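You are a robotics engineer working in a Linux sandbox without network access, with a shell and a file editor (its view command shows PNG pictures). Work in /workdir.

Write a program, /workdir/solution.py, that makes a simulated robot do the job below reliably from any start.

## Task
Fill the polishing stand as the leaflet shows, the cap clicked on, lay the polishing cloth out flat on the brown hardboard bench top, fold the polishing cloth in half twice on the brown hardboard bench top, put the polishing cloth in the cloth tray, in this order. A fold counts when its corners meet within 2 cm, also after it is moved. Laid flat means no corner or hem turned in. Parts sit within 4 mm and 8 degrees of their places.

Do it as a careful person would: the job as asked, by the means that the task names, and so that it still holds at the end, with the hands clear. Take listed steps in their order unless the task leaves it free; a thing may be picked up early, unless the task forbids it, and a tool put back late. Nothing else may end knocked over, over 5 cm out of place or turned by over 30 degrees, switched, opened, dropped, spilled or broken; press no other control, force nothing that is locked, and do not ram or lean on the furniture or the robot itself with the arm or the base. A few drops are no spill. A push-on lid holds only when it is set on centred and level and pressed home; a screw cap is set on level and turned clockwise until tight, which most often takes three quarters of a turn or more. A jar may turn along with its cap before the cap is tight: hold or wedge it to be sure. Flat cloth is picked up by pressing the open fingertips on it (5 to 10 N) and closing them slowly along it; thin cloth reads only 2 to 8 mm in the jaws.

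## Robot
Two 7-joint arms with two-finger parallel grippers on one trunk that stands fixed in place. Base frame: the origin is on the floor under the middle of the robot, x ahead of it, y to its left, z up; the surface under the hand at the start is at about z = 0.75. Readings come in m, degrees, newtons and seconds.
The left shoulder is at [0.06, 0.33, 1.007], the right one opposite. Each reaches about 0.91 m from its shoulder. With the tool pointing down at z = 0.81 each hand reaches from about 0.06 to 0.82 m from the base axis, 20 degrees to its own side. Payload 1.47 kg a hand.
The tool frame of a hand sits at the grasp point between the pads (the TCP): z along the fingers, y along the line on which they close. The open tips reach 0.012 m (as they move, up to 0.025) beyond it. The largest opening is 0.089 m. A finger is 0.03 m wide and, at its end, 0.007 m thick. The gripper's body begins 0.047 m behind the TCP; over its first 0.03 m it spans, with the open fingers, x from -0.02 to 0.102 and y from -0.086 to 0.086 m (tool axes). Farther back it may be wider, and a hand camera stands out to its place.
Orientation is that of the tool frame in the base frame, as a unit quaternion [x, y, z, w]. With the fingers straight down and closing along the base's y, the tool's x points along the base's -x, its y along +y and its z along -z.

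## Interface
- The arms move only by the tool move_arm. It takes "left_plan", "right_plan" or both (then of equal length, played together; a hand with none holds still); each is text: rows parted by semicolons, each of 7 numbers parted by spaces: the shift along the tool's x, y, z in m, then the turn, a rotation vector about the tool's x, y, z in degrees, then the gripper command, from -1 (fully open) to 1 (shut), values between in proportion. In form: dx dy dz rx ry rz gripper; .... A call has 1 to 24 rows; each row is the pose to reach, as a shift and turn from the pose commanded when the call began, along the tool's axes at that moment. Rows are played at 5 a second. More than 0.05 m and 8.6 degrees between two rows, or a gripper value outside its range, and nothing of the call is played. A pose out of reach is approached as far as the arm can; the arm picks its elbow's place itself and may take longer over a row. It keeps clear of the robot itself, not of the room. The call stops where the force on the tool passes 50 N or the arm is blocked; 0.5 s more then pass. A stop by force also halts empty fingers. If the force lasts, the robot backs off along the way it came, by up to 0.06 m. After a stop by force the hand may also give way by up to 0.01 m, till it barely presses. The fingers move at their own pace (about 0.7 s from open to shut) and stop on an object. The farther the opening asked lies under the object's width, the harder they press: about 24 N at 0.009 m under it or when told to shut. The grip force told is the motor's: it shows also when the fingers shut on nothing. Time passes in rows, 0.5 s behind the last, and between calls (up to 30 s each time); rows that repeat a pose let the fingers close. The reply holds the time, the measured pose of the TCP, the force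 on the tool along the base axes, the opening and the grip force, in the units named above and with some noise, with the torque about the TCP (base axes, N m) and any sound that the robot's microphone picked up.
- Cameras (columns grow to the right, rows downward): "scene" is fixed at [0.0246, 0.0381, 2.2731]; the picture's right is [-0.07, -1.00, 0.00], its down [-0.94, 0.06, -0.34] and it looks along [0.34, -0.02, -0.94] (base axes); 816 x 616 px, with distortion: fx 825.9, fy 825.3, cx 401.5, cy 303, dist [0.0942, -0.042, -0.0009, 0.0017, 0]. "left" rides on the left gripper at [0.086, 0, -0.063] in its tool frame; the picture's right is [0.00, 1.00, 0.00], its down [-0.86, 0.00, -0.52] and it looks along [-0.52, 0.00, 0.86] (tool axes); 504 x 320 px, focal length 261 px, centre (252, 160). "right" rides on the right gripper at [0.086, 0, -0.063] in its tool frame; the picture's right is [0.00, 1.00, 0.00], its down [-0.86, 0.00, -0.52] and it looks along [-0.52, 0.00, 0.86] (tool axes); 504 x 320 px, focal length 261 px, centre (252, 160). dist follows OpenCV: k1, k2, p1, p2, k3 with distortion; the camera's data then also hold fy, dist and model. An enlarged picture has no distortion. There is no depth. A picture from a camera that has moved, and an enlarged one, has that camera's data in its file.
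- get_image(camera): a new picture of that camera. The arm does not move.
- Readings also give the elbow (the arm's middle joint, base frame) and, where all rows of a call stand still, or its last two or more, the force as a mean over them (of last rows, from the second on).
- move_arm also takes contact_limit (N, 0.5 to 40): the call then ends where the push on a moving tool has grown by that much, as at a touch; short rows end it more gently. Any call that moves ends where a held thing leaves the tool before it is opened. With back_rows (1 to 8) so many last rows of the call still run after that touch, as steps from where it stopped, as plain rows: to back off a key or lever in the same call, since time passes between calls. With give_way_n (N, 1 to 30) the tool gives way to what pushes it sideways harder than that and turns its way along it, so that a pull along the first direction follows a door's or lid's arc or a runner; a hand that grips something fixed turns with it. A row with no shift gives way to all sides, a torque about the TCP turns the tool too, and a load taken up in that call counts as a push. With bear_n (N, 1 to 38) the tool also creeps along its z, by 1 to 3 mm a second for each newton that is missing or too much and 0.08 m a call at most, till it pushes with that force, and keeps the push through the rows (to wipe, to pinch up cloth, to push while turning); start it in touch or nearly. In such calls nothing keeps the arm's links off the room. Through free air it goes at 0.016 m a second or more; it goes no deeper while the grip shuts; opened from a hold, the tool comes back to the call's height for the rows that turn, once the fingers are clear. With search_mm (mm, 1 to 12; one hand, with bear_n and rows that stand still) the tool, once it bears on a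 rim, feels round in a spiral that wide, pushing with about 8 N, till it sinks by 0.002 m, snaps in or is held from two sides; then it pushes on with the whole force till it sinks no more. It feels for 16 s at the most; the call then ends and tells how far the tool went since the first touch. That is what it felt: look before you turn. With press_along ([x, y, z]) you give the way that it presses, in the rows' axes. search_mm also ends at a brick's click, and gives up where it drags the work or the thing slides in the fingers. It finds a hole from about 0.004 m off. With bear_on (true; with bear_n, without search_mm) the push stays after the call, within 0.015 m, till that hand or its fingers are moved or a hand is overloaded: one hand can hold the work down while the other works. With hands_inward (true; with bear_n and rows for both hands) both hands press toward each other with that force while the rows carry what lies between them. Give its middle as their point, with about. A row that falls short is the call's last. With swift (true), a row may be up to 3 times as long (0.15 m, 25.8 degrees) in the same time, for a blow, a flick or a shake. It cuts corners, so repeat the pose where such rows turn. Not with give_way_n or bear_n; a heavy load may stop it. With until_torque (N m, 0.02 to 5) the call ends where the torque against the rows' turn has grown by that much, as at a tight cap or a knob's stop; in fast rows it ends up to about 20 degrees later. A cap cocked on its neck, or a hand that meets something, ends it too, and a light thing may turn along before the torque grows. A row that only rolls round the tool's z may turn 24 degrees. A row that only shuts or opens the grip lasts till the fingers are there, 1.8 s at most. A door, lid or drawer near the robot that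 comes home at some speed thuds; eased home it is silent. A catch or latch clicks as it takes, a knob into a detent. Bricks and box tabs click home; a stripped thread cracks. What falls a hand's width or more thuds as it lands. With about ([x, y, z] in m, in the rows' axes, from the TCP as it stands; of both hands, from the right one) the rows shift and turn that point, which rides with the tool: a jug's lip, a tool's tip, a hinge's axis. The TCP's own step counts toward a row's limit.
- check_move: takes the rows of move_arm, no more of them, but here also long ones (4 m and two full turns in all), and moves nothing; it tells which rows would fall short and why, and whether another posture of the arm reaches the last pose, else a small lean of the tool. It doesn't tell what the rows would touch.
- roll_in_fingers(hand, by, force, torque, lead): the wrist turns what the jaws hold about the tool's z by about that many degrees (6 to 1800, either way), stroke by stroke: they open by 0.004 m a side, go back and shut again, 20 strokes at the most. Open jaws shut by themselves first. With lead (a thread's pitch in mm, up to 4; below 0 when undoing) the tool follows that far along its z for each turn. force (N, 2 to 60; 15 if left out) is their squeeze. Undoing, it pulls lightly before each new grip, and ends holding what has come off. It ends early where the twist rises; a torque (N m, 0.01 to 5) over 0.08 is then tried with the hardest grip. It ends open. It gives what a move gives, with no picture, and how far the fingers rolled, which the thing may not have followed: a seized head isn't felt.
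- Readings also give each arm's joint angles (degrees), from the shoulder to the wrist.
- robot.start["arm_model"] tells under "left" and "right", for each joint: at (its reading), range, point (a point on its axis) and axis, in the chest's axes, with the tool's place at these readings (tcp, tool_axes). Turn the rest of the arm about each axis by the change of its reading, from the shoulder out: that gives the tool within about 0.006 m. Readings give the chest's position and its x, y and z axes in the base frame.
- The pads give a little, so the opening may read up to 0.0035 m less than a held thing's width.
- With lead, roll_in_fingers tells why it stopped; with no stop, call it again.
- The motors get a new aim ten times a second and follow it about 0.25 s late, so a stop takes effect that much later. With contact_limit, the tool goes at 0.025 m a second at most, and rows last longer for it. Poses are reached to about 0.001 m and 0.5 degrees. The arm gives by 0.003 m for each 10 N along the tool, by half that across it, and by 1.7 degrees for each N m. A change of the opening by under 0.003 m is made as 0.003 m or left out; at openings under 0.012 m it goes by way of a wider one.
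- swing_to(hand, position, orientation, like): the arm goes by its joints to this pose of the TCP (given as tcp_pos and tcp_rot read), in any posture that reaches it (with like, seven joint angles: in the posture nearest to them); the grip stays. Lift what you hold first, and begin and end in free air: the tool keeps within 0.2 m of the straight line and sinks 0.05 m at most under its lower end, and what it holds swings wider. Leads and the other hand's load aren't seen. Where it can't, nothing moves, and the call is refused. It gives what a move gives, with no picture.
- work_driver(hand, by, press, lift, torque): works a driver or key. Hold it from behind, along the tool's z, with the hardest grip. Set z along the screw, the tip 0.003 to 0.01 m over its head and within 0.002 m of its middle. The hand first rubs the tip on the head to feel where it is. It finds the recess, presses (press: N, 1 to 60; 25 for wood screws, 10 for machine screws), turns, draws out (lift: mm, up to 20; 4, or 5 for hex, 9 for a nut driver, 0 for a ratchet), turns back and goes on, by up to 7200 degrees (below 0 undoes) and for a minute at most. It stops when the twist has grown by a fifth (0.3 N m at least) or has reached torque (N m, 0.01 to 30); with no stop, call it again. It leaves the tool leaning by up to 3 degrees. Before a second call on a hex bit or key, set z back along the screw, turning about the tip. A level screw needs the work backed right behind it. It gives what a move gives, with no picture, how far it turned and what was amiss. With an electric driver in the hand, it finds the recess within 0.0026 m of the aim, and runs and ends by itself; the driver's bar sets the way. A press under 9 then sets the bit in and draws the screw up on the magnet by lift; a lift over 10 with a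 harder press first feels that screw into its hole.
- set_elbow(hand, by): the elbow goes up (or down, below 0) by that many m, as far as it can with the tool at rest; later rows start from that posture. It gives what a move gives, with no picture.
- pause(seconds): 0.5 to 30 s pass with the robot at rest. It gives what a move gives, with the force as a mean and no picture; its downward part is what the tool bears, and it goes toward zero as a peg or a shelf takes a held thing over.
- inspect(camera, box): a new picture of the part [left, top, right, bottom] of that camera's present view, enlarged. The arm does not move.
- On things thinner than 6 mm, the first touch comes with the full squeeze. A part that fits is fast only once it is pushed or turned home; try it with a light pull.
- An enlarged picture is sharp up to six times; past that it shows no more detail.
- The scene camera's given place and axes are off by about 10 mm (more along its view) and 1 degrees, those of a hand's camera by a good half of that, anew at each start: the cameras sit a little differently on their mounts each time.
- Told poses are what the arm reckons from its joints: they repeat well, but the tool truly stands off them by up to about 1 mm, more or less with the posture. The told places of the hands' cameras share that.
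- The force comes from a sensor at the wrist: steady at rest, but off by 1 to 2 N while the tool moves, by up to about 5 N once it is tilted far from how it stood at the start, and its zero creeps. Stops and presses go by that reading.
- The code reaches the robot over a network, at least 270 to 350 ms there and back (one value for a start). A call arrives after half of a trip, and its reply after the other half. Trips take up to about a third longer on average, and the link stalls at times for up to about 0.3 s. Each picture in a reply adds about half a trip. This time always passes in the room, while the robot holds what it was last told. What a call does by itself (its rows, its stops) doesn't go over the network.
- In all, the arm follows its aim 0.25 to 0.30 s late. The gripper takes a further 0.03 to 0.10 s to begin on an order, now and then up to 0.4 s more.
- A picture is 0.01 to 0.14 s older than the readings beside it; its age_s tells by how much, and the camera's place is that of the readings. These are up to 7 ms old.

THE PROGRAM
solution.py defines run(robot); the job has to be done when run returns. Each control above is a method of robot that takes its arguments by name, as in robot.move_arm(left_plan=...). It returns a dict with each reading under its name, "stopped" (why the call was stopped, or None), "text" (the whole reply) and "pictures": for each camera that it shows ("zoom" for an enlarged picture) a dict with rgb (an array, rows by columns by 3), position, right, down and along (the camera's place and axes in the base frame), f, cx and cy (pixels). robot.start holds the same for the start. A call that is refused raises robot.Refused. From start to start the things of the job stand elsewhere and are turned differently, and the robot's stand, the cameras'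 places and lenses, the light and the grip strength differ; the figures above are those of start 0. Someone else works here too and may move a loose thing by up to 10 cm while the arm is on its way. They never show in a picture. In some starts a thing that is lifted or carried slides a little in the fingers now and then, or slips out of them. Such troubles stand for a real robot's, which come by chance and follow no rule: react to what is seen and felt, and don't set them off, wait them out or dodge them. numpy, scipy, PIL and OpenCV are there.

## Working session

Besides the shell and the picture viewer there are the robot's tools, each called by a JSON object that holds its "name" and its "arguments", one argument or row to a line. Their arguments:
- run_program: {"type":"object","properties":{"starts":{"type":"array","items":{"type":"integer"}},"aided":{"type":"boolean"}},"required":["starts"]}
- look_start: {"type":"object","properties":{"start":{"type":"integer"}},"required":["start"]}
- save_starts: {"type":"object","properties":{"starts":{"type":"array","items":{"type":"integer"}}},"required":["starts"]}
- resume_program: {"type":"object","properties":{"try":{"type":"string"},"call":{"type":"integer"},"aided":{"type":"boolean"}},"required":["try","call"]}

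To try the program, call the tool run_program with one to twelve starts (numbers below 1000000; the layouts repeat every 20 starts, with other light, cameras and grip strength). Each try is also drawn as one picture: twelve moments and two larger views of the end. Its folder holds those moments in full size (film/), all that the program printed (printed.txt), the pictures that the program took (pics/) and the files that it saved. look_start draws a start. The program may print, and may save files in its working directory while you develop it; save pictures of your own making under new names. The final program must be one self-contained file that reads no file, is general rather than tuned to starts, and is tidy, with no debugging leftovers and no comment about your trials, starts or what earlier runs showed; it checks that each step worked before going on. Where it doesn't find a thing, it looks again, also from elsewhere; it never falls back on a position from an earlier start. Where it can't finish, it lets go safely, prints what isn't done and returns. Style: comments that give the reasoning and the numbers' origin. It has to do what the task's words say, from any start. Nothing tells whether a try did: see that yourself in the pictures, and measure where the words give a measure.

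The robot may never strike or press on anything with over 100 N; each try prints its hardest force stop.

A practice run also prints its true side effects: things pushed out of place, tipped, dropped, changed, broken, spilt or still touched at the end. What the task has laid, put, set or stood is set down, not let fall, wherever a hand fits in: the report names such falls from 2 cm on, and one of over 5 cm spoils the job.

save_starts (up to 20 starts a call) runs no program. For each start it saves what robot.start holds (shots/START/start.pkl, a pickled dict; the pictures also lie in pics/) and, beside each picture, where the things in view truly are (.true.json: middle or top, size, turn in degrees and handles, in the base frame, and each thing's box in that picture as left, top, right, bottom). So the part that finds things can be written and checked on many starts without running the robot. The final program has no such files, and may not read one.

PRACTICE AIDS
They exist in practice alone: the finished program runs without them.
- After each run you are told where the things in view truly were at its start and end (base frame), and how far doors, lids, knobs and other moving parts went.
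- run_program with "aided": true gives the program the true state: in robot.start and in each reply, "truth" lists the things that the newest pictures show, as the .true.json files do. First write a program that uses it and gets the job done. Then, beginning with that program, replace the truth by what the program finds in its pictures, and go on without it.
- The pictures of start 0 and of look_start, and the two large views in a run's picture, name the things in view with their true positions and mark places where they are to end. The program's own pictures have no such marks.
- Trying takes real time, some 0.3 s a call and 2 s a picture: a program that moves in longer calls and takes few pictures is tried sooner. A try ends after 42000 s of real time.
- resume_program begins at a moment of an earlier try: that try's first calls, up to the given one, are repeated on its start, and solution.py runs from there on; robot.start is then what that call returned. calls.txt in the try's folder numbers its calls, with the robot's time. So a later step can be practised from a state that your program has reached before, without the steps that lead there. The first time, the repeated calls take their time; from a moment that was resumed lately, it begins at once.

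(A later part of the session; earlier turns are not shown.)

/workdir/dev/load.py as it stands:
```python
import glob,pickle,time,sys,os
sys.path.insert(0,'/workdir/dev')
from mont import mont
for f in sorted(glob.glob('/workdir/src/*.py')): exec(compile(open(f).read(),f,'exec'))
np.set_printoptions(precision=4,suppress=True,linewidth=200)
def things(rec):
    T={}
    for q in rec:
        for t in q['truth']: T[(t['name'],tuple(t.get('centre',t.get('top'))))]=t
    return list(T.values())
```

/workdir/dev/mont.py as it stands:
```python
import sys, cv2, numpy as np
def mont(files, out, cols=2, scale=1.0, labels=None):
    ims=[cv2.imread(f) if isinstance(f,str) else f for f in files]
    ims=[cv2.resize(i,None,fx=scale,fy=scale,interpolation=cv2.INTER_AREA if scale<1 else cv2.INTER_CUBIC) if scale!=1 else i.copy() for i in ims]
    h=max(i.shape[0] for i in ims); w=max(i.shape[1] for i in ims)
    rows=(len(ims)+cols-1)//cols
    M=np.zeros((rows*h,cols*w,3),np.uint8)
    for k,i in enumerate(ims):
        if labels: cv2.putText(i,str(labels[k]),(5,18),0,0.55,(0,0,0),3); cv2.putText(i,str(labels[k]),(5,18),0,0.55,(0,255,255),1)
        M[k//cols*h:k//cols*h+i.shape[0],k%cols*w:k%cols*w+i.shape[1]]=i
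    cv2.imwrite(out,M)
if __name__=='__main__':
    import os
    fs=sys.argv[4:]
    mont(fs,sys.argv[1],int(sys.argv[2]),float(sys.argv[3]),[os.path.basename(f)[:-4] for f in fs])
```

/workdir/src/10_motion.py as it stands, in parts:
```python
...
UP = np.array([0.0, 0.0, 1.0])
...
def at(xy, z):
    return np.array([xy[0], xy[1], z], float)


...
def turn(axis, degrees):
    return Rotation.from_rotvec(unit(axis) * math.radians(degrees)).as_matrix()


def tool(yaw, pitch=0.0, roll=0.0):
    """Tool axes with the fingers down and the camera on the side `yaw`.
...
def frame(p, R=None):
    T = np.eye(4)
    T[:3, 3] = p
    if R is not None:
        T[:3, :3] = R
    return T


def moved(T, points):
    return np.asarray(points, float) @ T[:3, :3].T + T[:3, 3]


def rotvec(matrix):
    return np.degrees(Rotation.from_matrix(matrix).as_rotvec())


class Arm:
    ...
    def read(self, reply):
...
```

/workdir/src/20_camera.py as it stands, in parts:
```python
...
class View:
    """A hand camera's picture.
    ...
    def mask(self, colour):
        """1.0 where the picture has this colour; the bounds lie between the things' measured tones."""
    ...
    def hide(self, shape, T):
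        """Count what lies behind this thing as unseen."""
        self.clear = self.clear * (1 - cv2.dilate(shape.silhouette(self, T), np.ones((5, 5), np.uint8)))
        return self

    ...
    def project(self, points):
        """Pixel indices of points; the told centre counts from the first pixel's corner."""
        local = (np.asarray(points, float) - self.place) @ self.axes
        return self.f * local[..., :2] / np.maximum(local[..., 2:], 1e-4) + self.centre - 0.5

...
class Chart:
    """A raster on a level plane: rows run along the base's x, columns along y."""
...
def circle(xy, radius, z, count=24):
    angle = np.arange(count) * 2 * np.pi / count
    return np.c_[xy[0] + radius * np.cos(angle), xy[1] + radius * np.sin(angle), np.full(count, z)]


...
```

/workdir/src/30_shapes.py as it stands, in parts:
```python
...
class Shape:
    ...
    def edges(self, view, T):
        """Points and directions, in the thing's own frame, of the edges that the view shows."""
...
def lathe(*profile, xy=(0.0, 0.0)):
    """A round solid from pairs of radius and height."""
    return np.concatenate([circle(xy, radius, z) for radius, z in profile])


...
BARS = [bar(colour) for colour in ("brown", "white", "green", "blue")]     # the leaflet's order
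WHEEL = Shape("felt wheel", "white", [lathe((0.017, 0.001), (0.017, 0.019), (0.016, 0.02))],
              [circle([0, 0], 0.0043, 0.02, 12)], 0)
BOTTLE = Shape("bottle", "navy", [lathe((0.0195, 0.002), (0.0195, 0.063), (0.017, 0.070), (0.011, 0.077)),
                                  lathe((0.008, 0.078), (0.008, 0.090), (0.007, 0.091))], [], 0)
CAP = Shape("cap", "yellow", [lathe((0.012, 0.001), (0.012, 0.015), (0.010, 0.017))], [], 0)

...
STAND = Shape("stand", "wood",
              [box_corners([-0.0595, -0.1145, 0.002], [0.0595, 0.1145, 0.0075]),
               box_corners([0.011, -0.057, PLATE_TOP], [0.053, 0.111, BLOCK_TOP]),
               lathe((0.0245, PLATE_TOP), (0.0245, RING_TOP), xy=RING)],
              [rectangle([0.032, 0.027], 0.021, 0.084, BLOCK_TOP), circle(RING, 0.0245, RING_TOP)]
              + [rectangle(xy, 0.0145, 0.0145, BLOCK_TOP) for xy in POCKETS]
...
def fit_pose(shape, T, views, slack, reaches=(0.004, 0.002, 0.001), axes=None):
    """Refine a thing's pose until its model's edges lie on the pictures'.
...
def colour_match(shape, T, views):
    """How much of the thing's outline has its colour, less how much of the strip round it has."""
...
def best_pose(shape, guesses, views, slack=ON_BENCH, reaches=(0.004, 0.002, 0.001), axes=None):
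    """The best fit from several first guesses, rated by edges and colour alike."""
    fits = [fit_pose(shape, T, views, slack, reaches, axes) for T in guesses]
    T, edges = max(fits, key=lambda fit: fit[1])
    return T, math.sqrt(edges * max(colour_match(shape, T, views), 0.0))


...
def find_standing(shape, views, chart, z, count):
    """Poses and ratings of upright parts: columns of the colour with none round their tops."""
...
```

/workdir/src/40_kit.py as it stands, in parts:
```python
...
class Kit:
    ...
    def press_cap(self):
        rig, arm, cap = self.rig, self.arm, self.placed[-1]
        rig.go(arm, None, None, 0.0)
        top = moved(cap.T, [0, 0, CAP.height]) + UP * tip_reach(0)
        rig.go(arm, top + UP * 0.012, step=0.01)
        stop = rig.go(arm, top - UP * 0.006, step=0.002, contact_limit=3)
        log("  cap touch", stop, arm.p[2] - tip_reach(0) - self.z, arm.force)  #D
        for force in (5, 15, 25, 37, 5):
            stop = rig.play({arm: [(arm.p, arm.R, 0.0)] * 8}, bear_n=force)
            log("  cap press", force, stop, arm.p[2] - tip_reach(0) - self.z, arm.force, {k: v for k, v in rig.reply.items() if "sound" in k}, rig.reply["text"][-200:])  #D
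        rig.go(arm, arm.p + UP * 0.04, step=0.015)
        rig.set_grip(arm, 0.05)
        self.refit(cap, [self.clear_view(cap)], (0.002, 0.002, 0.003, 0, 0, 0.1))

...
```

```bash
cd /workdir && cat > dev/short.sh <<'EOF'
#!/bin/bash
sed -E 's/stopped in row ([0-9]+) \((left|right) hand\): the force on the tool changed by as much as was asked; the commanded pose now lies on the row.s line, as far along as the tool got/TOUCH\1/; s/np.float64//g; s/np.int64//g; s/([0-9]\.[0-9]{4})[0-9]+/\1/g; s/ +/ /g' "$@" | grep -vE '^(left|right) joints allow|^chest|^(left|right) elbow'
EOF
chmod +x dev/short.sh; for s in 0 1 2 3 4 5 6 7 8 9 15 17; do echo "== $s: $(dev/short.sh runs/008_start$s/log.txt | grep -E 'inserted|searched|GAVE|STOP|REFUS|Error|Trouble|heard' | sed -E 's/ inserted (\S+) over (\S+).*/\2/' | cut -c1-150| tr '\n' ' ')"; done; for s in 1 3 5 7 8 9 15 17; do echo "== $s"; dev/short.sh runs/008_start$s/log.txt | sed -n '/== cap/,$p' | grep -E 'hold|base|inserted|touch|press|held' | cut -c1-70 | sed -E 's/ (None|\{\}.*)//g; s/cap press//' | tr '\n' ';'; echo; done
```

```text
== 0: 0.0004 -0.0007 -0.0003 -0.0005 -0.0004 0.0280  STOP call 107 stopped in row 3 (left hand): it sank and bears again, or is held from two sides; the commanded pose is now the measured one  searched stopped in row 3 (left hand): it sank and bears again, or is held from two sides; the commanded pose is now the measured one the left tool w -0.0006 -0.0006 -0.0016 0.0160 heard: snap 
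== 1: 0.0218  STOP call 35 stopped in row 3 (left hand): it sank and bears again, or is held from two sides; the commanded pose is now the measured one  searched stopped in row 3 (left hand): it sank and bears again, or is held from two sides; the commanded pose is now the measured one 0.0] -0.0012 0.0191  STOP call 65 stopped in row 3 (left hand): it sank and bears again, or is held from two sides; the commanded pose is now the measured one  searched stopped in row 3 (left hand): it sank and bears again, or is held from two sides; the commanded pose is now the measured one 0.0] -0.0016 -0.0011 -0.0003 -0.0009 0.0008 0.0176  STOP call 150 stopped in row 3 (left hand): it sank and bears again, or is held from two sides; the commanded pose is now the measured one  searched stopped in row 3 (left hand): it sank and bears again, or is held from two sides; the commanded pose is now the measured one 30.0] 0.0163 
== 2: 0.0000 -0.0012 0.0137  STOP call 64 stopped in row 3 (left hand): it sank and bears again, or is held from two sides; the commanded pose is now the measured one  searched stopped in row 3 (left hand): it sank and bears again, or is held from two sides; the commanded pose is now the measured one  0.0004  STOP call 89 stopped in row 10 (left hand): the held thing left the tool; the commanded pose is now the measured one -0.0006 -0.0008  raise Trouble("the %s is out of reach" % shape.name) <run_path>.Trouble: the felt wheel is out of reach 
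== 3: 0.0029  STOP call 46 stopped in row 6 (left hand): the held thing left the tool; the commanded pose is now the measured one 0.0217  STOP call 51 stopped in row 3 (left hand): it sank and bears again, or is held from two sides; the commanded pose is now the measured one  searched stopped in row 3 (left hand): it sank and bears again, or is held from two sides; the commanded pose is now the measured one .0] -0.0002 -0.0003 -0.0006 -0.0039 -0.0003 GAVE UP felt wheel -0.0005 0.0159 
== 4: 0.0137  STOP call 35 stopped in row 3 (left hand): it sank and bears again, or is held from two sides; the commanded pose is now the measured one  searched stopped in row 3 (left hand): it sank and bears again, or is held from two sides; the commanded pose is now the measured one 0] -0.0017 0.0156  STOP call 64 stopped in row 3 (left hand): it sank and bears again, or is held from two sides; the commanded pose is now the measured one  searched stopped in row 3 (left hand): it sank and bears again, or is held from two sides; the commanded pose is now the measured one 0.0] -0.0013 -0.0010 0.0278  STOP call 108 stopped in row 3 (left hand): it sank and bears again, or is held from two sides; the commanded pose is now the measured one  searched stopped in row 3 (left hand): it sank and bears again, or is held from two sides; the commanded pose is now the measured one .0] 0.0289  STOP call 123 stopped in row 3 (left hand): it sank and bears again, or is held from two sides; the commanded pose is now the measured one  searched stopped in row 3 (left hand): it sank and bears again, or is held from two sides; the commanded pose is now the measured one 350.0] 0.0289  STOP call 138 stopped in row 3 (left hand): it sank and bears again, or is held from two sides; the commanded pose is now the measured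 one  searched stopped in row 3 (left hand): it sank and bears again, or is held from two sides; the commanded pose is now the measured one 00.0] 0.0218  STOP call 154 stopped in row 3 (left hand): it sank and bears again, or is held from two sides; the commanded pose is now the measured one  searched stopped in row 3 (left hand): it sank and bears again, or is held from two sides; the commanded pose is now the measured one .0]  raise Trouble("the %s is out of reach" % shape.name) <run_path>.Trouble: the cap is out of reach 
== 5: 0.0008 0.0005 0.0198  STOP call 64 stopped in row 3 (left hand): it sank and bears again, or is held from two sides; the commanded pose is now the measured one  searched stopped in row 3 (left hand): it sank and bears again, or is held from two sides; the commanded pose is now the measured one  0.0005 -0.0006 0.0275  STOP call 107 stopped in row 3 (left hand): it sank and bears again, or is held from two sides; the commanded pose is now the measured one  searched stopped in row 3 (left hand): it sank and bears again, or is held from two sides; the commanded pose is now the measured one the left tool w 0.0280  STOP call 122 stopped in row 3 (left hand): it sank and bears again, or is held from two sides; the commanded pose is now the measured one  searched stopped in row 3 (left hand): it sank and bears again, or is held from two sides; the commanded pose is now the measured one 0.0] -0.0002 0.0183  searched None 0, 89.1, -3.9] 0.0173 
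== 6: -0.0036 -0.0010 -0.0034 -0.0006  STOP call 87 stopped in row 6 (left hand): the held thing left the tool; the commanded pose is now the measured one 0.0275  STOP call 113 stopped in row 3 (left hand): it sank and bears again, or is held from two sides; the commanded pose is now the measured one  searched stopped in row 3 (left hand): it sank and bears again, or is held from two sides; the commanded pose is now the measured one  -0.0006 0.0286  STOP call 142 stopped in row 3 (left hand): it sank and bears again, or is held from two sides; the commanded pose is now the measured one  searched stopped in row 3 (left hand): it sank and bears again, or is held from two sides; the commanded pose is now the measured one ] -0.0009 0.0007  raise Trouble("the %s is out of reach" % shape.name) <run_path>.Trouble: the cap is out of reach 
== 7: -0.0004 -0.0003 -0.0027 -0.0009 -0.0014 -0.0015 -0.0008 -0.0011 0.0010 0.0159  STOP call 191 stopped in row 8 (left hand): the force on the tool passed its limit at 56 N (the readings are from after the stop); the commanded pose 
== 8: -0.0036 -0.0005 0.0131  searched None 89.0, -4.1] 0.0207  STOP call 78 stopped in row 3 (left hand): it sank and bears again, or is held from two sides; the commanded pose is now the measured one  searched stopped in row 3 (left hand): it sank and bears again, or is held from two sides; the commanded pose is now the measured one 0.0] 0.0296  STOP call 93 stopped in row 3 (left hand): it sank and bears again, or is held from two sides; the commanded pose is now the measured one  searched stopped in row 3 (left hand): it sank and bears again, or is held from two sides; the commanded pose is now the measured one 00.0] 0.0293  STOP call 108 stopped in row 3 (left hand): it sank and bears again, or is held from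 two sides; the commanded pose is now the measured one  searched stopped in row 3 (left hand): it sank and bears again, or is held from two sides; the commanded pose is now the measured one 270.0] 0.0289  STOP call 125 stopped in row 3 (left hand): it sank and bears again, or is held from two sides; the commanded pose is now the measured one  searched stopped in row 3 (left hand): it sank and bears again, or is held from two sides; the commanded pose is now the measured one 0.0] 0.0282  STOP call 140 stopped in row 3 (left hand): it sank and bears again, or is held from two sides; the commanded pose is now the measured one  searched stopped in row 3 (left hand): it sank and bears again, or is held from two sides; the commanded pose is now the measured one .0] 0.0179  STOP call 155 stopped in row 3 (left hand): it sank and bears again, or is held from two sides; the commanded pose is now the measured one  searched stopped in row 3 (left hand): it sank and bears again, or is held from two sides; the commanded pose is now the measured one 0.0] 0.0149 
== 9: 0.0167  STOP call 35 stopped in row 3 (left hand): it sank and bears again, or is held from two sides; the commanded pose is now the measured one  searched stopped in row 3 (left hand): it sank and bears again, or is held from two sides; the commanded pose is now the measured one  0.0028 -0.0030 -0.0007 -0.0007 -0.0006 -0.0006 -0.0008 0.0167  searched None 89.0, -4.3] 0.0149 heard: snap 
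== 15: -0.0033 -0.0007 0.0209  STOP call 62 stopped in row 3 (left hand): it sank and bears again, or is held from two sides; the commanded pose is now the measured one  searched stopped in row 3 (left hand): it sank and bears again, or is held from two sides; the commanded pose is now the measured one 0.0] -0.0011 -0.0006 0.0280  STOP call 106 stopped in row 3 (left hand): it sank and bears again, or is held from two sides; the commanded pose is now the measured one  searched stopped in row 3 (left hand): it sank and bears again, or is held from two sides; the commanded pose is now the measured one 0] 0.0285  STOP call 121 stopped in row 3 (left hand): it sank and bears again, or is held from two sides; the commanded pose is now the measured one  searched stopped in row 3 (left hand): it sank and bears again, or is held from two sides; the commanded pose is now the measured one 0] 0.0276  searched None .1, 89.0, -3.7] -0.0004 0.0160 
== 17: -0.0042 -0.0011  STOP call 59 stopped in row 4 (left hand): the held thing left the tool; the commanded pose is now the measured one 0.0171  STOP call 86 stopped in row 3 (left hand): it sank and bears again, or is held from two sides; the commanded pose is now the measured one  searched stopped in row 3 (left hand): it sank and bears again, or is held from two sides; the commanded pose is now the measured one ]  STOP call 97 stopped in row 12 (left hand): the held thing left the tool; the commanded pose is now the measured one GAVE UP blue bar -0.0006 0.0274  STOP call 180 stopped in row 3 (left hand): it sank and bears again, or is held from two sides; the commanded pose is now the measured one  searched stopped in row 3 (left hand): it sank and bears again, or is held from two sides; the commanded pose is now the measured one 210.0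]  STOP call 194 stopped in row 2 (left hand): the arm was blocked (hand on something outside); the commanded pose is now the measured one 0.0533  STOP call 196 stopped in row 3 (left hand): it sank and bears again, or is held from two sides; the commanded pose is now the measured one  searched stopped in row 3 (left hand): it sank and bears again, or is held from two sides; the commanded pose is now the measured one l went since th 0.0243  searched None .7] 0.0224  STOP call 226 stopped in row 3 (left hand): it sank and bears again, or is held from two sides; the commanded pose is now the measured one  searched stopped in row 3 (left hand): it sank and bears again, or is held from two sides; the commanded pose is now the measured one nce the first t 0.0134 heard: snap 
== 1
 held 0.0235 [-0.2 0.1 -0.1]; hold 0.97 [ 3.2678 0.0574 -1.8597] [-0. -4.2992 0. ]; base 0.62 [-1.9667 -1.7299 0. ] -44.4761; inserted TOUCH4 over 0.0163 [-0.5 -0.1 0.5] [ 0.1067 -0.2578 16.3372]; cap touch TOUCH10 0.0983 [-0.2 -0.1 0. ];  5 0.0983 [-0.7 0.1 5.1];  15 0.0985 [-3.8 0. 15.1];  25 0.0985 [-8.2 -0.1 23.7];  37 0.0986 [-12.4 -0.4 35.9];  5 0.0982 [ 0.7 -0.5 4.9];
== 3
 held 0.0232 [-0.9 -0.5 -0.7]; hold 0.96 [ 2.7281 0.0234 -2.0402] [-0. -4.089 -0. ]; base 0.77 [-0.7048 -0.5817 0. ] 46.6651; inserted TOUCH4 over 0.0159 [-0.9 -0.5 -0.5] [ 0.0334 0.7525 15.8768]; cap touch TOUCH9 0.0994 [-1. -0.3 0. ];  5 0.0995 [-2.3 0.1 4.1];  15 0.0999 [-4.4 -0.3 14.9];  25 0.1001 [-6. -0.6 23.7];  37 0.1001 [-11.1 -1.7 37. ];  5 0.0993 [-0.9 -0.7 5.2];
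== 5
 held 0.0237 [ 0.1 -0.4 0. ]; hold 0.99 [ 1.1814 -0.5271 -1.7878] [-0. -3.9077 0. ]; base 0.67 [-1.5054 -0.362 0. ] -91.5067; inserted TOUCH4 over 0.0173 [ 0. -0.3 0.2] [ 0.166 -0.1149 17.3481]; cap touch TOUCH9 0.0989 [ 0.5 -0.3 0.2];  5 0.0986 [-0.2 0.1 5.2];  15 0.0989 [-3.7 -0.4 15.1];  25 0.0992 [-5.4 0.5 24.3];  37 0.0994 [-9.3 0.6 37.5];  5 0.0988 [1. 0.3 5.1];
== 7
 held 0.0238 [-0.1 0.1 0.5]; hold 0.99 [ 3.1164 -0.429 -1.9602] [ 0. -3.5515 -0. ]; base 0.66 [ 0.1325 -0.6493 0. ] 44.1234; inserted TOUCH5 over 0.0159 [-0.2 0.2 0.8] [ 0.1939 0.4162 15.9094]; cap touch TOUCH3 0.1157 [ 0.1 -0.1 1.7];  5 0.1155 [0. 0.3 5.2];  15 0.1152 [-0.8 -0.4 14.4];  25 stopped in row 8 (left hand): the force on the tool pass;  37 0.1043 [-6. -4.4 35.6];  5 0.1051 [ 0.2 -0.2 5.5];
== 8
 held 0.0235 [-0.3 0.2 0.6]; hold 0.97 [ 1.5229 0.3561 -2.073 ] [ 0. -4.7713 -0. ]; base 0.69 [-1.7114 -1.6382 0. ] 31.2679; inserted TOUCH5 over 0.0149 [-0.4 -0.3 1.1] [ 0.1207 0.0518 14.9474]; cap touch TOUCH6 0.1140 [-0.4 0.3 1.2];  5 0.1129 [0.3 0.2 4.1];  15 0.1039 [-3.5 -0.1 15.1];  25 0.1038 [-8.5 -0.8 24.4];  37 0.1035 [-12.4 -1.8 35.5];  5 0.1044 [-0.3 -0.5 4.1];
== 9
 held 0.0239 [ 0. 0.4 -0.2]; hold 0.97 [ 1.4257 0.1012 -1.601 ] [ 0. -3.1472 -0. ]; base 0.86 [-0.0876 -0.858 0. ] 75.0179; inserted TOUCH5 over 0.0149 [-0.3 0.6 -0.2] [-0.178 0.214 14.8813]; cap touch TOUCH4 0.1132 [0. 0.4 0.1];  5 0.1129 [0.4 0.3 4.9];  15 0.1023 [-4.3 0.3 15.3];  25 0.1018 [-7.9 0.2 24.7];  37 0.1020 [-12.5 -0.5 36.5];  5 0.1019 [0. 0.9 4.5];
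== 15
 held 0.0235 [-1. -0.4 2.9]; hold 0.96 [ 2.4319 -0.3926 -2.0429] [-0. -4.4421 0. ]; base 0.70 [-2.8069 0.0481 0. ] -49.5004; inserted TOUCH4 over 0.0160 [ 0.1 0.3 -0.2] [ 0.0471 -0.0668 16.0321]; cap touch TOUCH10 0.0997 [-0.2 0.3 0. ];  5 0.1001 [-1.3 0.8 5.2];  15 0.1000 [-4. 0.6 14.4];  25 0.1001 [-8.2 0.1 24.4];  37 0.1002 [-12.1 0.4 35.9];  5 0.0996 [-0.5 0.8 4.8];
== 17
 held 0.0237 [ 0.1 -0.2 -0.3]; hold 0.99 [ 1.8885 0.0559 -1.7513] [ 0. -3.7874 -0. ]; base 0.78 [-1.6137 -2.3456 0. ] 60.5503; inserted TOUCH6 over 0.0134 [-0.3 -0.2 -0.2] [ 1.2228 0.2707 13.4431]; cap touch TOUCH10 0.1047 [ 0. -0.1 0.2];  5 0.1045 [-1.5 -0.3 4.9];  15 0.1035 [-5.4 -0.5 14.7];  25 0.1037 [-9.3 -0.3 24.8];  37 0.1038 [-12.2 -0.6 36.3];  5 0.1031 [ 0.1 -0.5 4.3];
```

```bash
cd /workdir && for s in 2 3 6 17; do echo "== $s"; dev/short.sh runs/008_start$s/log.txt | grep -B3 -A1 'left the tool' | grep -vE 'release|down' | cut -c1-110; done; dev/short.sh runs/008_start4/log.txt | grep -E 'cap' | cut -c1-100;  dev/short.sh runs/008_start3/log.txt | sed -n '14,24p' | cut -c1-100; grep -h -i -E "fell|fall|slip|drop" runs/008_*/printed.txt | head; python3 - <<'EOF'
import sys; sys.path.insert(0,'dev')
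from mont import mont
import glob
def near(s,n): return [f for f in sorted(glob.glob('runs/008_start%d/pics/*_left.png'%s)) if int(f.split('/')[-1][:3])>=n]
fs=near(3,38)[:2]+near(3,46)[:1]+near(17,59)[3:4]+near(17,97)[3:4]+near(17,190)[1:2]+near(4,20)[:0]+near(8,168)[:3]
print(fs); mont(fs,'v/a.png',3,1)
EOF
```

```text
== 2
 held 0.0331 [-0.1 0.4 -0.6]
 STOP call 89 stopped in row 10 (left hand): the held thing left the tool; the commanded pose is now the measu
 carried stopped in row 10 (left hand): the held thing left the tool; the commanded pose is now the measured o
 found felt wheel [0.4205 0.2317] 0.92
== 3
 held 0.0255 [-0.4 -0.5 -0.2]
 STOP call 46 stopped in row 6 (left hand): the held thing left the tool; the commanded pose is now the measur
 carried stopped in row 6 (left hand): the held thing left the tool; the commanded pose is now the measured on
 hold 0.39 [-3.971 -1.0067 2.0579] [ 0. -2.2818 0. ]
== 6
 held 0.0335 [ 0.3 0.7 -0.4]
 STOP call 87 stopped in row 6 (left hand): the held thing left the tool; the commanded pose is now the measur
 carried stopped in row 6 (left hand): the held thing left the tool; the commanded pose is now the measured on
 found felt wheel [0.5256 0.6112] 0.95
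== 17
 held 0.0248 [ 0.1 -0.2 0.1]
 STOP call 59 stopped in row 4 (left hand): the held thing left the tool; the commanded pose is now the measur
 carried stopped in row 4 (left hand): the held thing left the tool; the commanded pose is now the measured on
 found felt wheel [0.5173 0.1851] 0.95
--
 held 0.0248 [ 0.2 -0.2 0.2]
 STOP call 97 stopped in row 12 (left hand): the held thing left the tool; the commanded pose is now the measu
 carried stopped in row 12 (left hand): the held thing left the tool; the commanded pose is now the measured o
 found felt wheel [0.5171 0.1853] 0.96
 found cap [0.4203 0.0708] 0.46
== cap 0 338.6
 refit cap 0.32 [0.4223 0.0645 0.7497] [ 2.019 -6.3015 0. ]
 refit cap 0.32 [0.4223 0.0671 0.7497] [ 2.0015 -3.6358 0. ]
 refit cap 0.30 [0.4217 0.0669 0.7497] [ 1.4564 -3.9003 0. ]
 found cap [0.4197 0.0687] 0.46
== cap 1 374.6
 refit cap 0.30 [0.4225 0.0641 0.7497] [ 2.815 -4.6515 0. ]
 refit cap 0.32 [0.4224 0.0673 0.7497] [ 2.689 -1.4299 0. ]
 refit cap 0.30 [0.4219 0.0673 0.7497] [ 2.2635 -1.4235 0. ]
 found cap [0.8687 0.5373] 0.56
== cap 2 414.5
<run_path>.Trouble: the cap is out of reach
 found brown bar [0.3758 0.3185] 0.82
== brown bar 0 43.3
 room 0.0419
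 refit brown bar 0.75 [0.3768 0.3188 0.7502] [1.0293 0.335 0. ]
 room 0.0419
 refit brown bar 0.87 [0.3768 0.3184 0.7502] [ 0.0524 -0.4052 0. ]
 down None [-0.3351 0.2941 -0.0884]
 held 0.0253 [ 0. 0.1 -0.2]
 release (0.0053, (90), (0.0083))
 carried None 0.0253 [0.5675 0.5349 0.8481]
 hold 0.80 [ 3.3485 -0.4018 -2.0964] [ 0. 5.0687 -0. ]
['runs/008_start3/pics/041_left.png', 'runs/008_start3/pics/047_left.png', 'runs/008_start3/pics/047_left.png', 'runs/008_start17/pics/071_left.png', 'runs/008_start17/pics/114_left.png', 'runs/008_start17/pics/196_left.png', 'runs/008_start8/pics/174_left.png', 'runs/008_start8/pics/176_left.png', 'runs/008_start8/pics/179_left.png']
```

View /workdir/v/a.png

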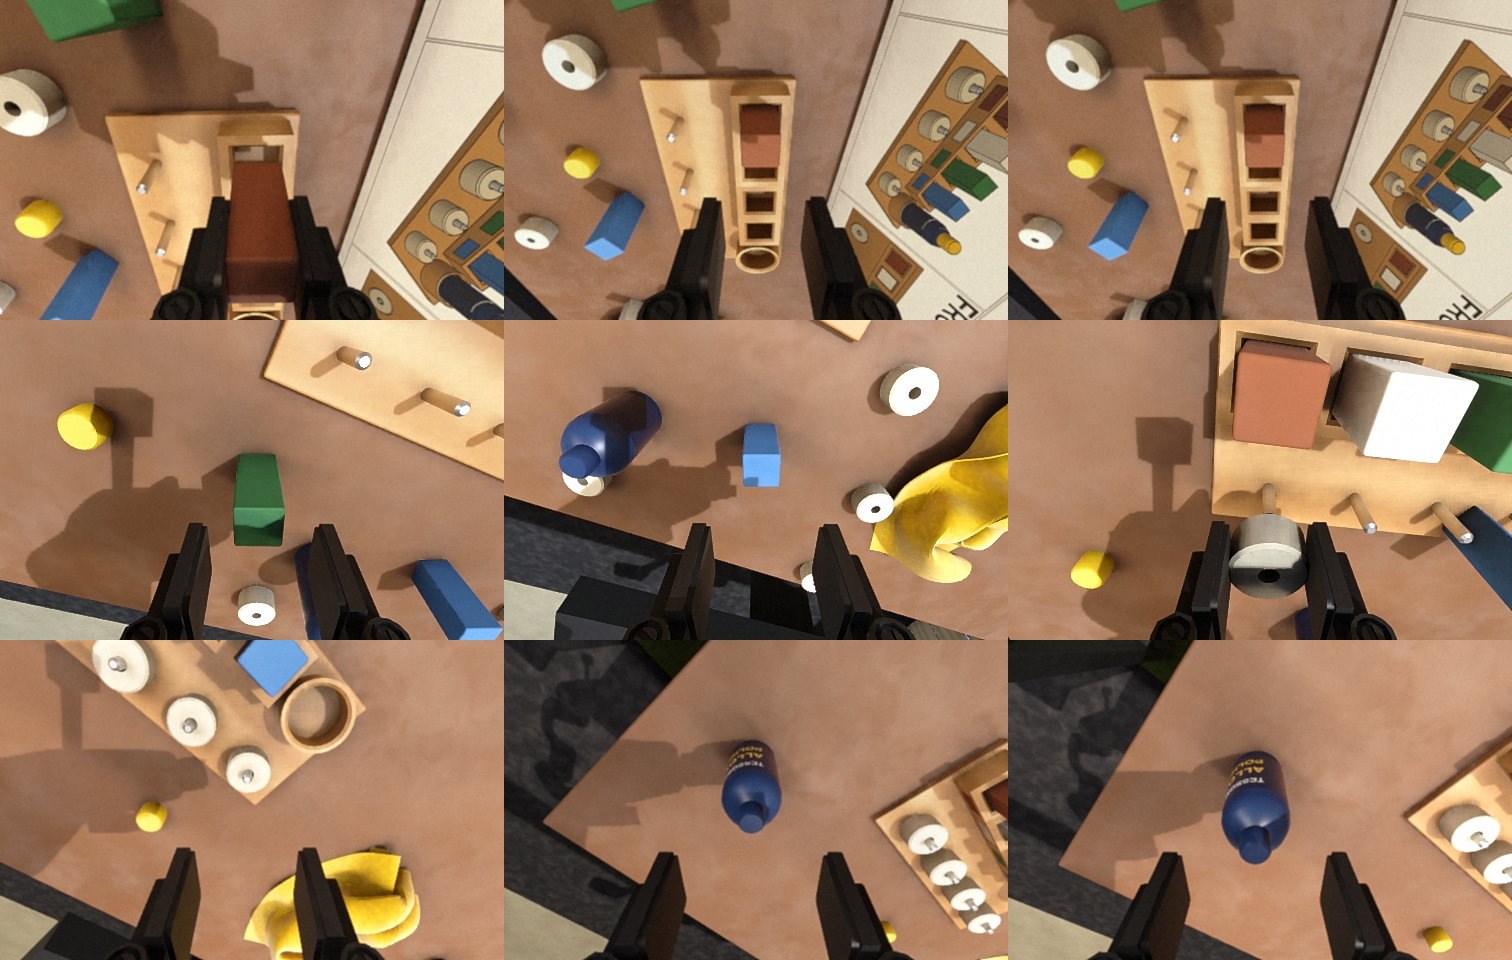

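```bash
cd /workdir && for s in 2 3 6 17; do dev/short.sh runs/008_start$s/log.txt | grep -B5 'carried stopped' | grep -E 'refit|carried' | sed -E 's/stopped.*measured one//' | cut -c1-100; done
cat > dev/t_hold.py <<'EOF'
from load import *
NM={'compound bar':BARS,'felt wheel':[WHEEL],'alloy polish':[BOTTLE],'polish cap':[CAP]}
def mk(q): return View(q['pic'],q['mount'],q['w'],q['bench'])
def held(d):
    rec=pickle.load(open(d+'/rec.pkl','rb'))
    for i,q in enumerate(rec):
        if q['w']>0.041: continue
        v=mk(q)
        for t in q['truth']:
            if t['name'] in NM and np.linalg.norm(v.tool[:3,3]-t['centre'])<0.03:
                sh=max(NM[t['name']],key=lambda s:colour_match(s,frame(np.array(t['centre'])-[0,0,s.height/2],turn(UP,t['yaw'])),[v]))
                yield q,v,t,sh,rec[i-1]
if __name__=='__main__':
  A={}
  for d in sorted(glob.glob('/workdir/runs/008*')):
    E=[];S=[];N=[]
    for q,v,t,sh,prev in held(d):
        T0=frame(np.array(t['centre'])-[0,0,sh.height/2],turn(UP,t['yaw'])); R=v.tool[:3,:3]
        T,r=best_pose(sh,[T0],[v],(0.003,0.0005,0.004,0,0.1,0),axes=R)
        e=np.r_[(moved(T,[0,0,sh.height/2])-t['centre'])@R*1000,rotvec(T[:3,:3]@T0[:3,:3].T)@R[:,1]]
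        n=np.r_[(t['centre']-v.tool[:3,3])@R*1000,t['tilt']]
        A.setdefault(sh.name.split()[-1],[]).append(np.r_[e,n]); E.append(e); N.append(n)
        st=[t for t in q['truth'] if t['name']=='polishing stand']
        if st and sh is not CAP:
            v.hide(sh,T); T0=frame(at(st[0]['centre'],0.75),turn(UP,st[0]['yaw']+90)); T,r=fit_pose(STAND,T0,[v],(0.002,0.002,0,0,0,0.005),(0.003,0.0015,0.001))
            S.append((T[:3,3]-T0[:3,3])@R*1000)
    print(d[-3:],'hold err',np.median(E,0).round(1),'stand err',np.median(S,0).round(1),np.std(S,0).round(1),'true pos',np.median(N,0).round(1),np.abs(N).max(0).round(1))
  for k,a in A.items(): print(k,np.median(a,0).round(1),np.std(a,0).round(1))
EOF
cd dev; python3 t_hold.py
```

```text
 refit felt wheel 0.85 [0.357 0.2382 0.7501] [ 0.2275 -0.1179 0. ]
 carried  0.0 [0.4315 0.3621 0.8306]
 refit white bar 0.60 [0.3711 0.1944 0.7502] [ 0.2118 -0.1563 0. ]
 carried  0.0253 [0.388 0.2196 0.8588]
 refit felt wheel 0.95 [0.4858 0.4926 0.7504] [0.4075 0.3688 0. ]
 carried  0.0 [0.5209 0.5341 0.8315]
 refit green bar 0.93 [0.5682 0.4878 0.7503] [-0.0487 0.1427 0. ]
 carried  0.0 [0.568 0.4878 0.8846]
 refit blue bar 0.90 [0.5318 0.3087 0.7503] [0.2419 0.2973 0. ]
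 carried  0.0 [0.7024 0.3518 0.8483]
rt0 hold err [-0.3  0.3 -0.1  1.3] stand err [-0.5 -0.1  0. ] [0.9 0.4 0. ] true pos [ 0.5 -0.3 20.8  0. ] [ 2.   0.7 25.8  1. ]
rt1 hold err [-1.3 -0.1  0.1  0.5] stand err [-0.5 -0.3  0. ] [0.9 0.9 0. ] true pos [ 1.5  0.3 19.3  0. ] [ 2.5  1.4 24.9  1. ]
t15 hold err [ 0.6 -0.4  1.   0.4] stand err [ 0.1 -0.2  0. ] [1.3 0.8 0. ] true pos [ 0.2  0.1 20.   0. ] [ 3.4  2.  25.4  1. ]
t17 hold err [-0.8  0.1 -0.2  1.1] stand err [-0.5  0.2  0. ] [0.7 0.4 0. ] true pos [ 0.1 -0.1 20.1  0. ] [ 1.4  0.6 26.2  1. ]
rt2 hold err [ 0.5 -0.5 -0.   0.7] stand err [-0.2 -1.   0. ] [0.9 0.3 0. ] true pos [-0.4  0.7 25.   0. ] [ 1.2  1.2 25.5  0. ]
rt3 hold err [-0.1 -0.6  0.7  0.9] stand err [ 0.1 -0.4 -0. ] [0.7 0.7 0. ] true pos [ 0.5  0.7 20.9  0. ] [ 1.   1.1 25.8  1. ]
rt4 hold err [0.2 0.5 1.  1.1] stand err [-0.2  0.9 -0. ] [0.4 1.1 0. ] true pos [-0.3 -0.5 18.3  0. ] [ 2.9  1.3 25.7  1. ]
rt5 hold err [-0.5 -0.3  0.4  0.5] stand err [ 0.4  0.  -0. ] [0.8 0.5 0. ] true pos [-1.1 -0.1 20.   0. ] [ 2.   0.5 28.3  1. ]
rt6 hold err [-0.   0.1  0.2  1.1] stand err [0.9 0.3 0. ] [0.7 0.4 0. ] true pos [-1.2 -0.2 19.1  0. ] [ 2.1  0.9 26.   0. ]
rt7 hold err [-0.6 -0.7  1.2  0.9] stand err [-0.1 -0.3  0. ] [0.6 0.7 0. ] true pos [ 1.1  0.4 18.5  0. ] [ 2.5  1.3 25.   0. ]
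rt8 hold err [-0.5  0.   0.4  0.4] stand err [-0.3  0.1 -0. ] [0.7 0.5 0. ] true pos [-0.4  0.3 19.5  0. ] [ 1.9  1.2 25.2  0. ]
rt9 hold err [-0.2 -0.3 -0.6  0.5] stand err [-0.7 -0.9 -0. ] [0.7 0.7 0. ] true pos [ 0.8  0.6 20.8  0. ] [ 2.8  1.3 26.9  1. ]
bar [ 0.6 -0.3 -0.2  0.9 -0.1  0.3 25.2  0. ] [2.  0.5 1.4 1.9 1.2 0.7 0.9 0.4]
wheel [-0.9 -0.1  0.5  0.8  0.5  0.1 18.7  0. ] [0.7 0.6 0.7 0.5 1.3 0.7 0.7 0.2]
bottle [-0.1 -0.1 -0.2  0.8 -0.2  0.3 11.9  0. ] [0.8 0.5 0.8 0.9 1.5 0.5 0.5 0. ]
cap [ 2.   0.2 -1.6 -3.5  0.2 -0.4 20.9  0. ] [0.7 0.5 0.6 0.6 1.2 0.8 0.9 0. ]
```

```bash
cd /workdir/dev && cat > t_ov.py <<'EOF'
from t_hold import *
def draw(v,items,scale=2):
    im=cv2.resize(v.rgb[...,::-1],None,fx=scale,fy=scale,interpolation=cv2.INTER_CUBIC)
    for sh,T in items:
        for u in v.project(moved(T,sh.edges(v,T)[0])): cv2.circle(im,tuple(((u+0.5)*scale*8-4).round().astype(int)),10,(255,0,255),-1,shift=3)
    return im
if __name__=='__main__':
  ims=[]
  for d in ('0','9'):
    H=list(held('/workdir/runs/008_start'+d))
    for k in (0,1,4,8,9):
        q,v,t,sh,prev=H[k]
        T0=frame(np.array(t['centre'])-[0,0,sh.height/2],turn(UP,t['yaw']))
        ims.append(draw(v,[(sh,T0)],3)[420:960,600:920])
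  mont(ims,'/workdir/v/a.png',5,1)
EOF
python3 t_ov.py
```

```text
(no output)
```

View /workdir/v/a.png

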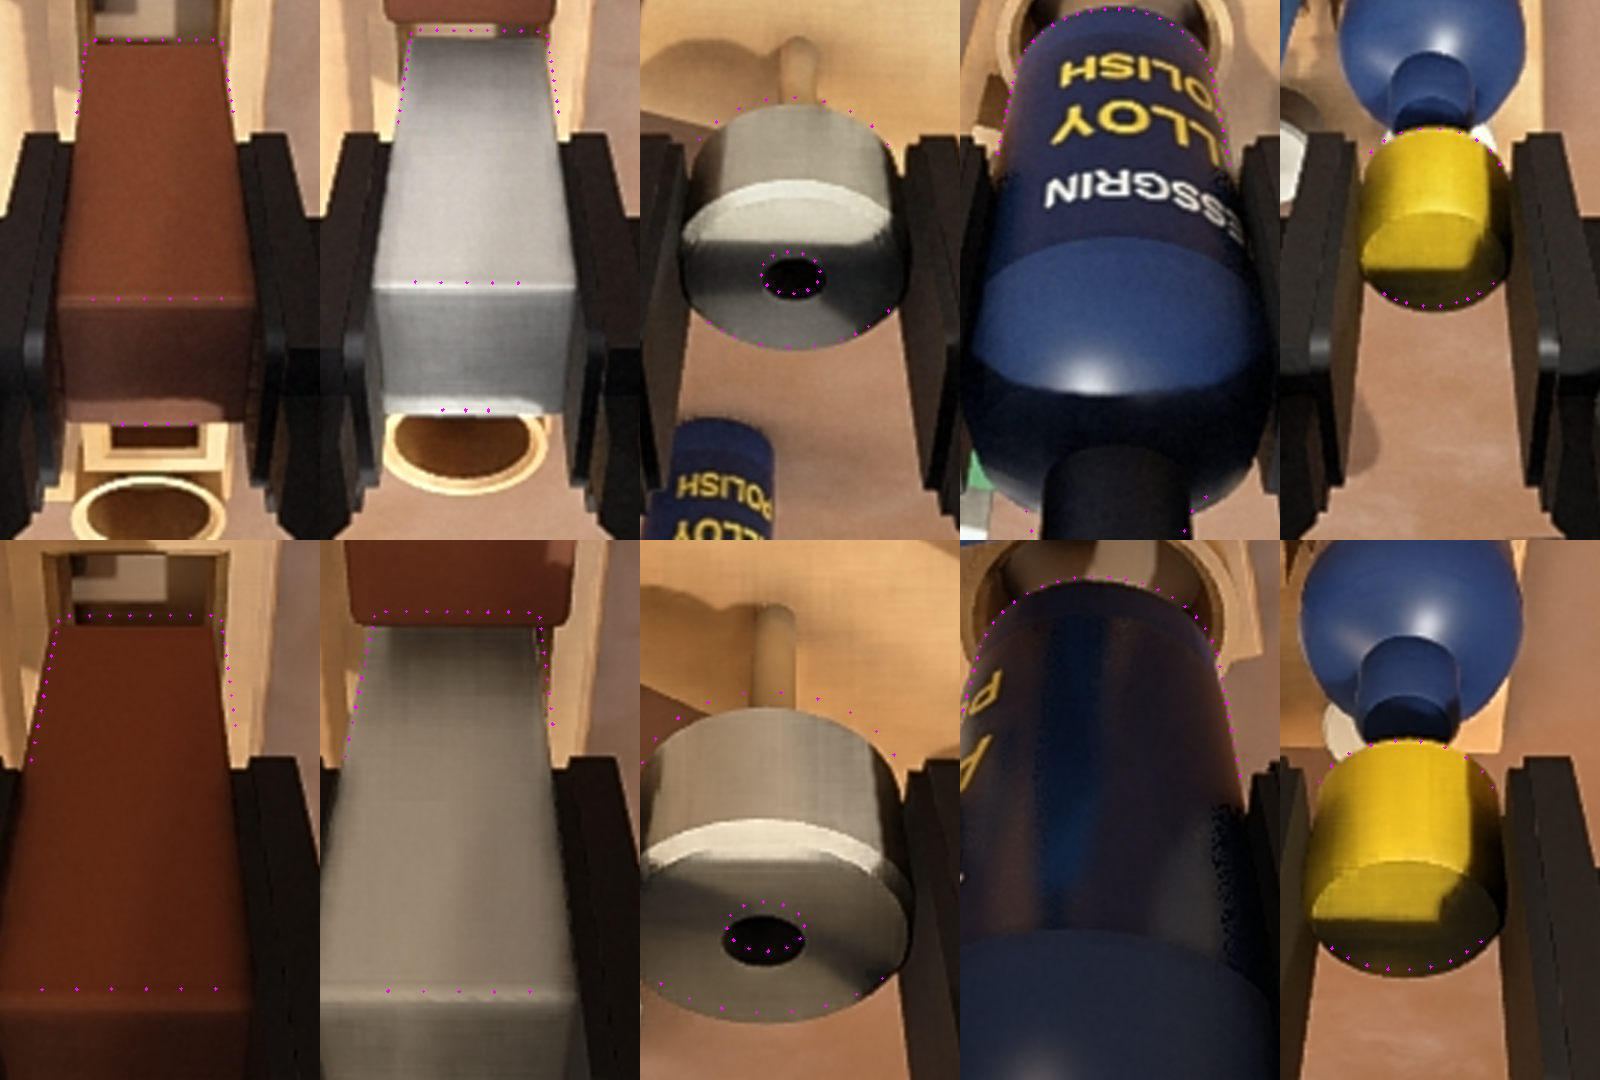

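```bash
cd /workdir && python3 - <<'EOF'
s=open('src/30_shapes.py').read()
s=s.replace('lathe((0.017, 0.001), (0.017, 0.019), (0.016, 0.02))','lathe((0.0152, 0.0), (0.017, 0.002), (0.017, 0.018), (0.0152, 0.02))').replace('0.0043, 0.02, 12','0.004, 0.02, 12')
s=s.replace('[lathe((0.012, 0.001), (0.012, 0.015), (0.010, 0.017))], [], 0)','[lathe((0.012, 0.0), (0.012, 0.017))], [], 0)')
s=s.replace('lathe((0.008, 0.078), (0.008, 0.090), (0.007, 0.091))','lathe((0.0087, 0.078), (0.0087, 0.091))')
open('src/30_shapes.py','w').write(s)
EOF
cd dev; python3 t_hold.py | tail -4; cat > t_x.py <<'EOF'
from t_hold import *
for s in range(20):
    p=pickle.load(open('/workdir/shots/%d/start.pkl'%s,'rb'))['pictures']
    print(s,[(round(p[c]['f']),p[c]['rgb'].shape[:2],p[c].get('dist')) for c in('left','right')],end='; ')
rec=pickle.load(open('/workdir/runs/008_start3/rec.pkl','rb'))
ims=[q['pic']['rgb'][...,::-1].copy() for q in rec if 38<=q['n']<=55][:4]
rec=pickle.load(open('/workdir/runs/008_start4/rec.pkl','rb'))
V=[View(q['pic'],rec[11]['mount'],q['w'],q['bench']) for q in rec[:10]]
ims+=[V[3].rgb[...,::-1].copy(),cv2.cvtColor((V[3].mask('yellow')*255).astype(np.uint8),cv2.COLOR_GRAY2BGR)]
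print([(T[:2,3],r) for T,r in find_standing(CAP,V,Chart([0.15, -0.15], [0.90, 0.95], 0.002),0.75,9)])
mont(ims,'/workdir/v/a.png',3,1)
EOF
python3 t_x.py
```

```text
bar [ 0.6 -0.3 -0.2  0.9 -0.1  0.3 25.2  0. ] [2.  0.5 1.4 1.9 1.2 0.7 0.9 0.4]
wheel [ 1.  -0.1 -1.2 -1.   0.5  0.1 18.7  0. ] [0.7 0.6 0.6 0.5 1.3 0.7 0.7 0.2]
bottle [-0.1 -0.1 -0.3  0.9 -0.2  0.3 11.9  0. ] [0.8 0.5 0.8 0.9 1.5 0.5 0.5 0. ]
cap [-2.2  0.3  2.9 -1.2  0.2 -0.4 20.9  0. ] [1.5 0.4 1.5 2.7 1.2 0.8 0.9 0. ]
0 [(261, (320, 504), None), (261, (320, 504), None)]; 1 [(261, (320, 504), None), (261, (320, 504), None)]; 2 [(261, (320, 504), None), (261, (320, 504), None)]; 3 [(261, (320, 504), None), (261, (320, 504), None)]; 4 [(261, (320, 504), None), (261, (320, 504), None)]; 5 [(261, (320, 504), None), (261, (320, 504), None)]; 6 [(261, (320, 504), None), (261, (320, 504), None)]; 7 [(261, (320, 504), None), (261, (320, 504), None)]; 8 [(261, (320, 504), None), (261, (320, 504), None)]; 9 [(261, (320, 504), None), (261, (320, 504), None)]; 10 [(261, (320, 504), None), (261, (320, 504), None)]; 11 [(261, (320, 504), None), (261, (320, 504), None)]; 12 [(261, (320, 504), None), (261, (320, 504), None)]; 13 [(261, (320, 504), None), (261, (320, 504), None)]; 14 [(261, (320, 504), None), (261, (320, 504), None)]; 15 [(261, (320, 504), None), (261, (320, 504), None)]; 16 [(261, (320, 504), None), (261, (320, 504), None)]; 17 [(261, (320, 504), None), (261, (320, 504), None)]; 18 [(261, (320, 504), None), (261, (320, 504), None)]; 19 [(261, (320, 504), None), (261, (320, 504), None)]; [(array([0.816, 0.716]), 0.0), (array([0.4202, 0.0702]), 0.4354369146475448), (array([ 0.4608, -0.0286]), 0.3306992036370883), (array([0.6559, 0.0259]), 0.42517313537557355), (array([0.711, 0.733]), 0.3521739397746782),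 (array([0.6491, 0.0659]), 0.3160832246835897), (array([0.7626, 0.7173]), 0.38756889322060983), (array([0.8685, 0.5368]), 0.4261510835989137), (array([ 0.5038, -0.0587]), 0.22219350650184572)]
```

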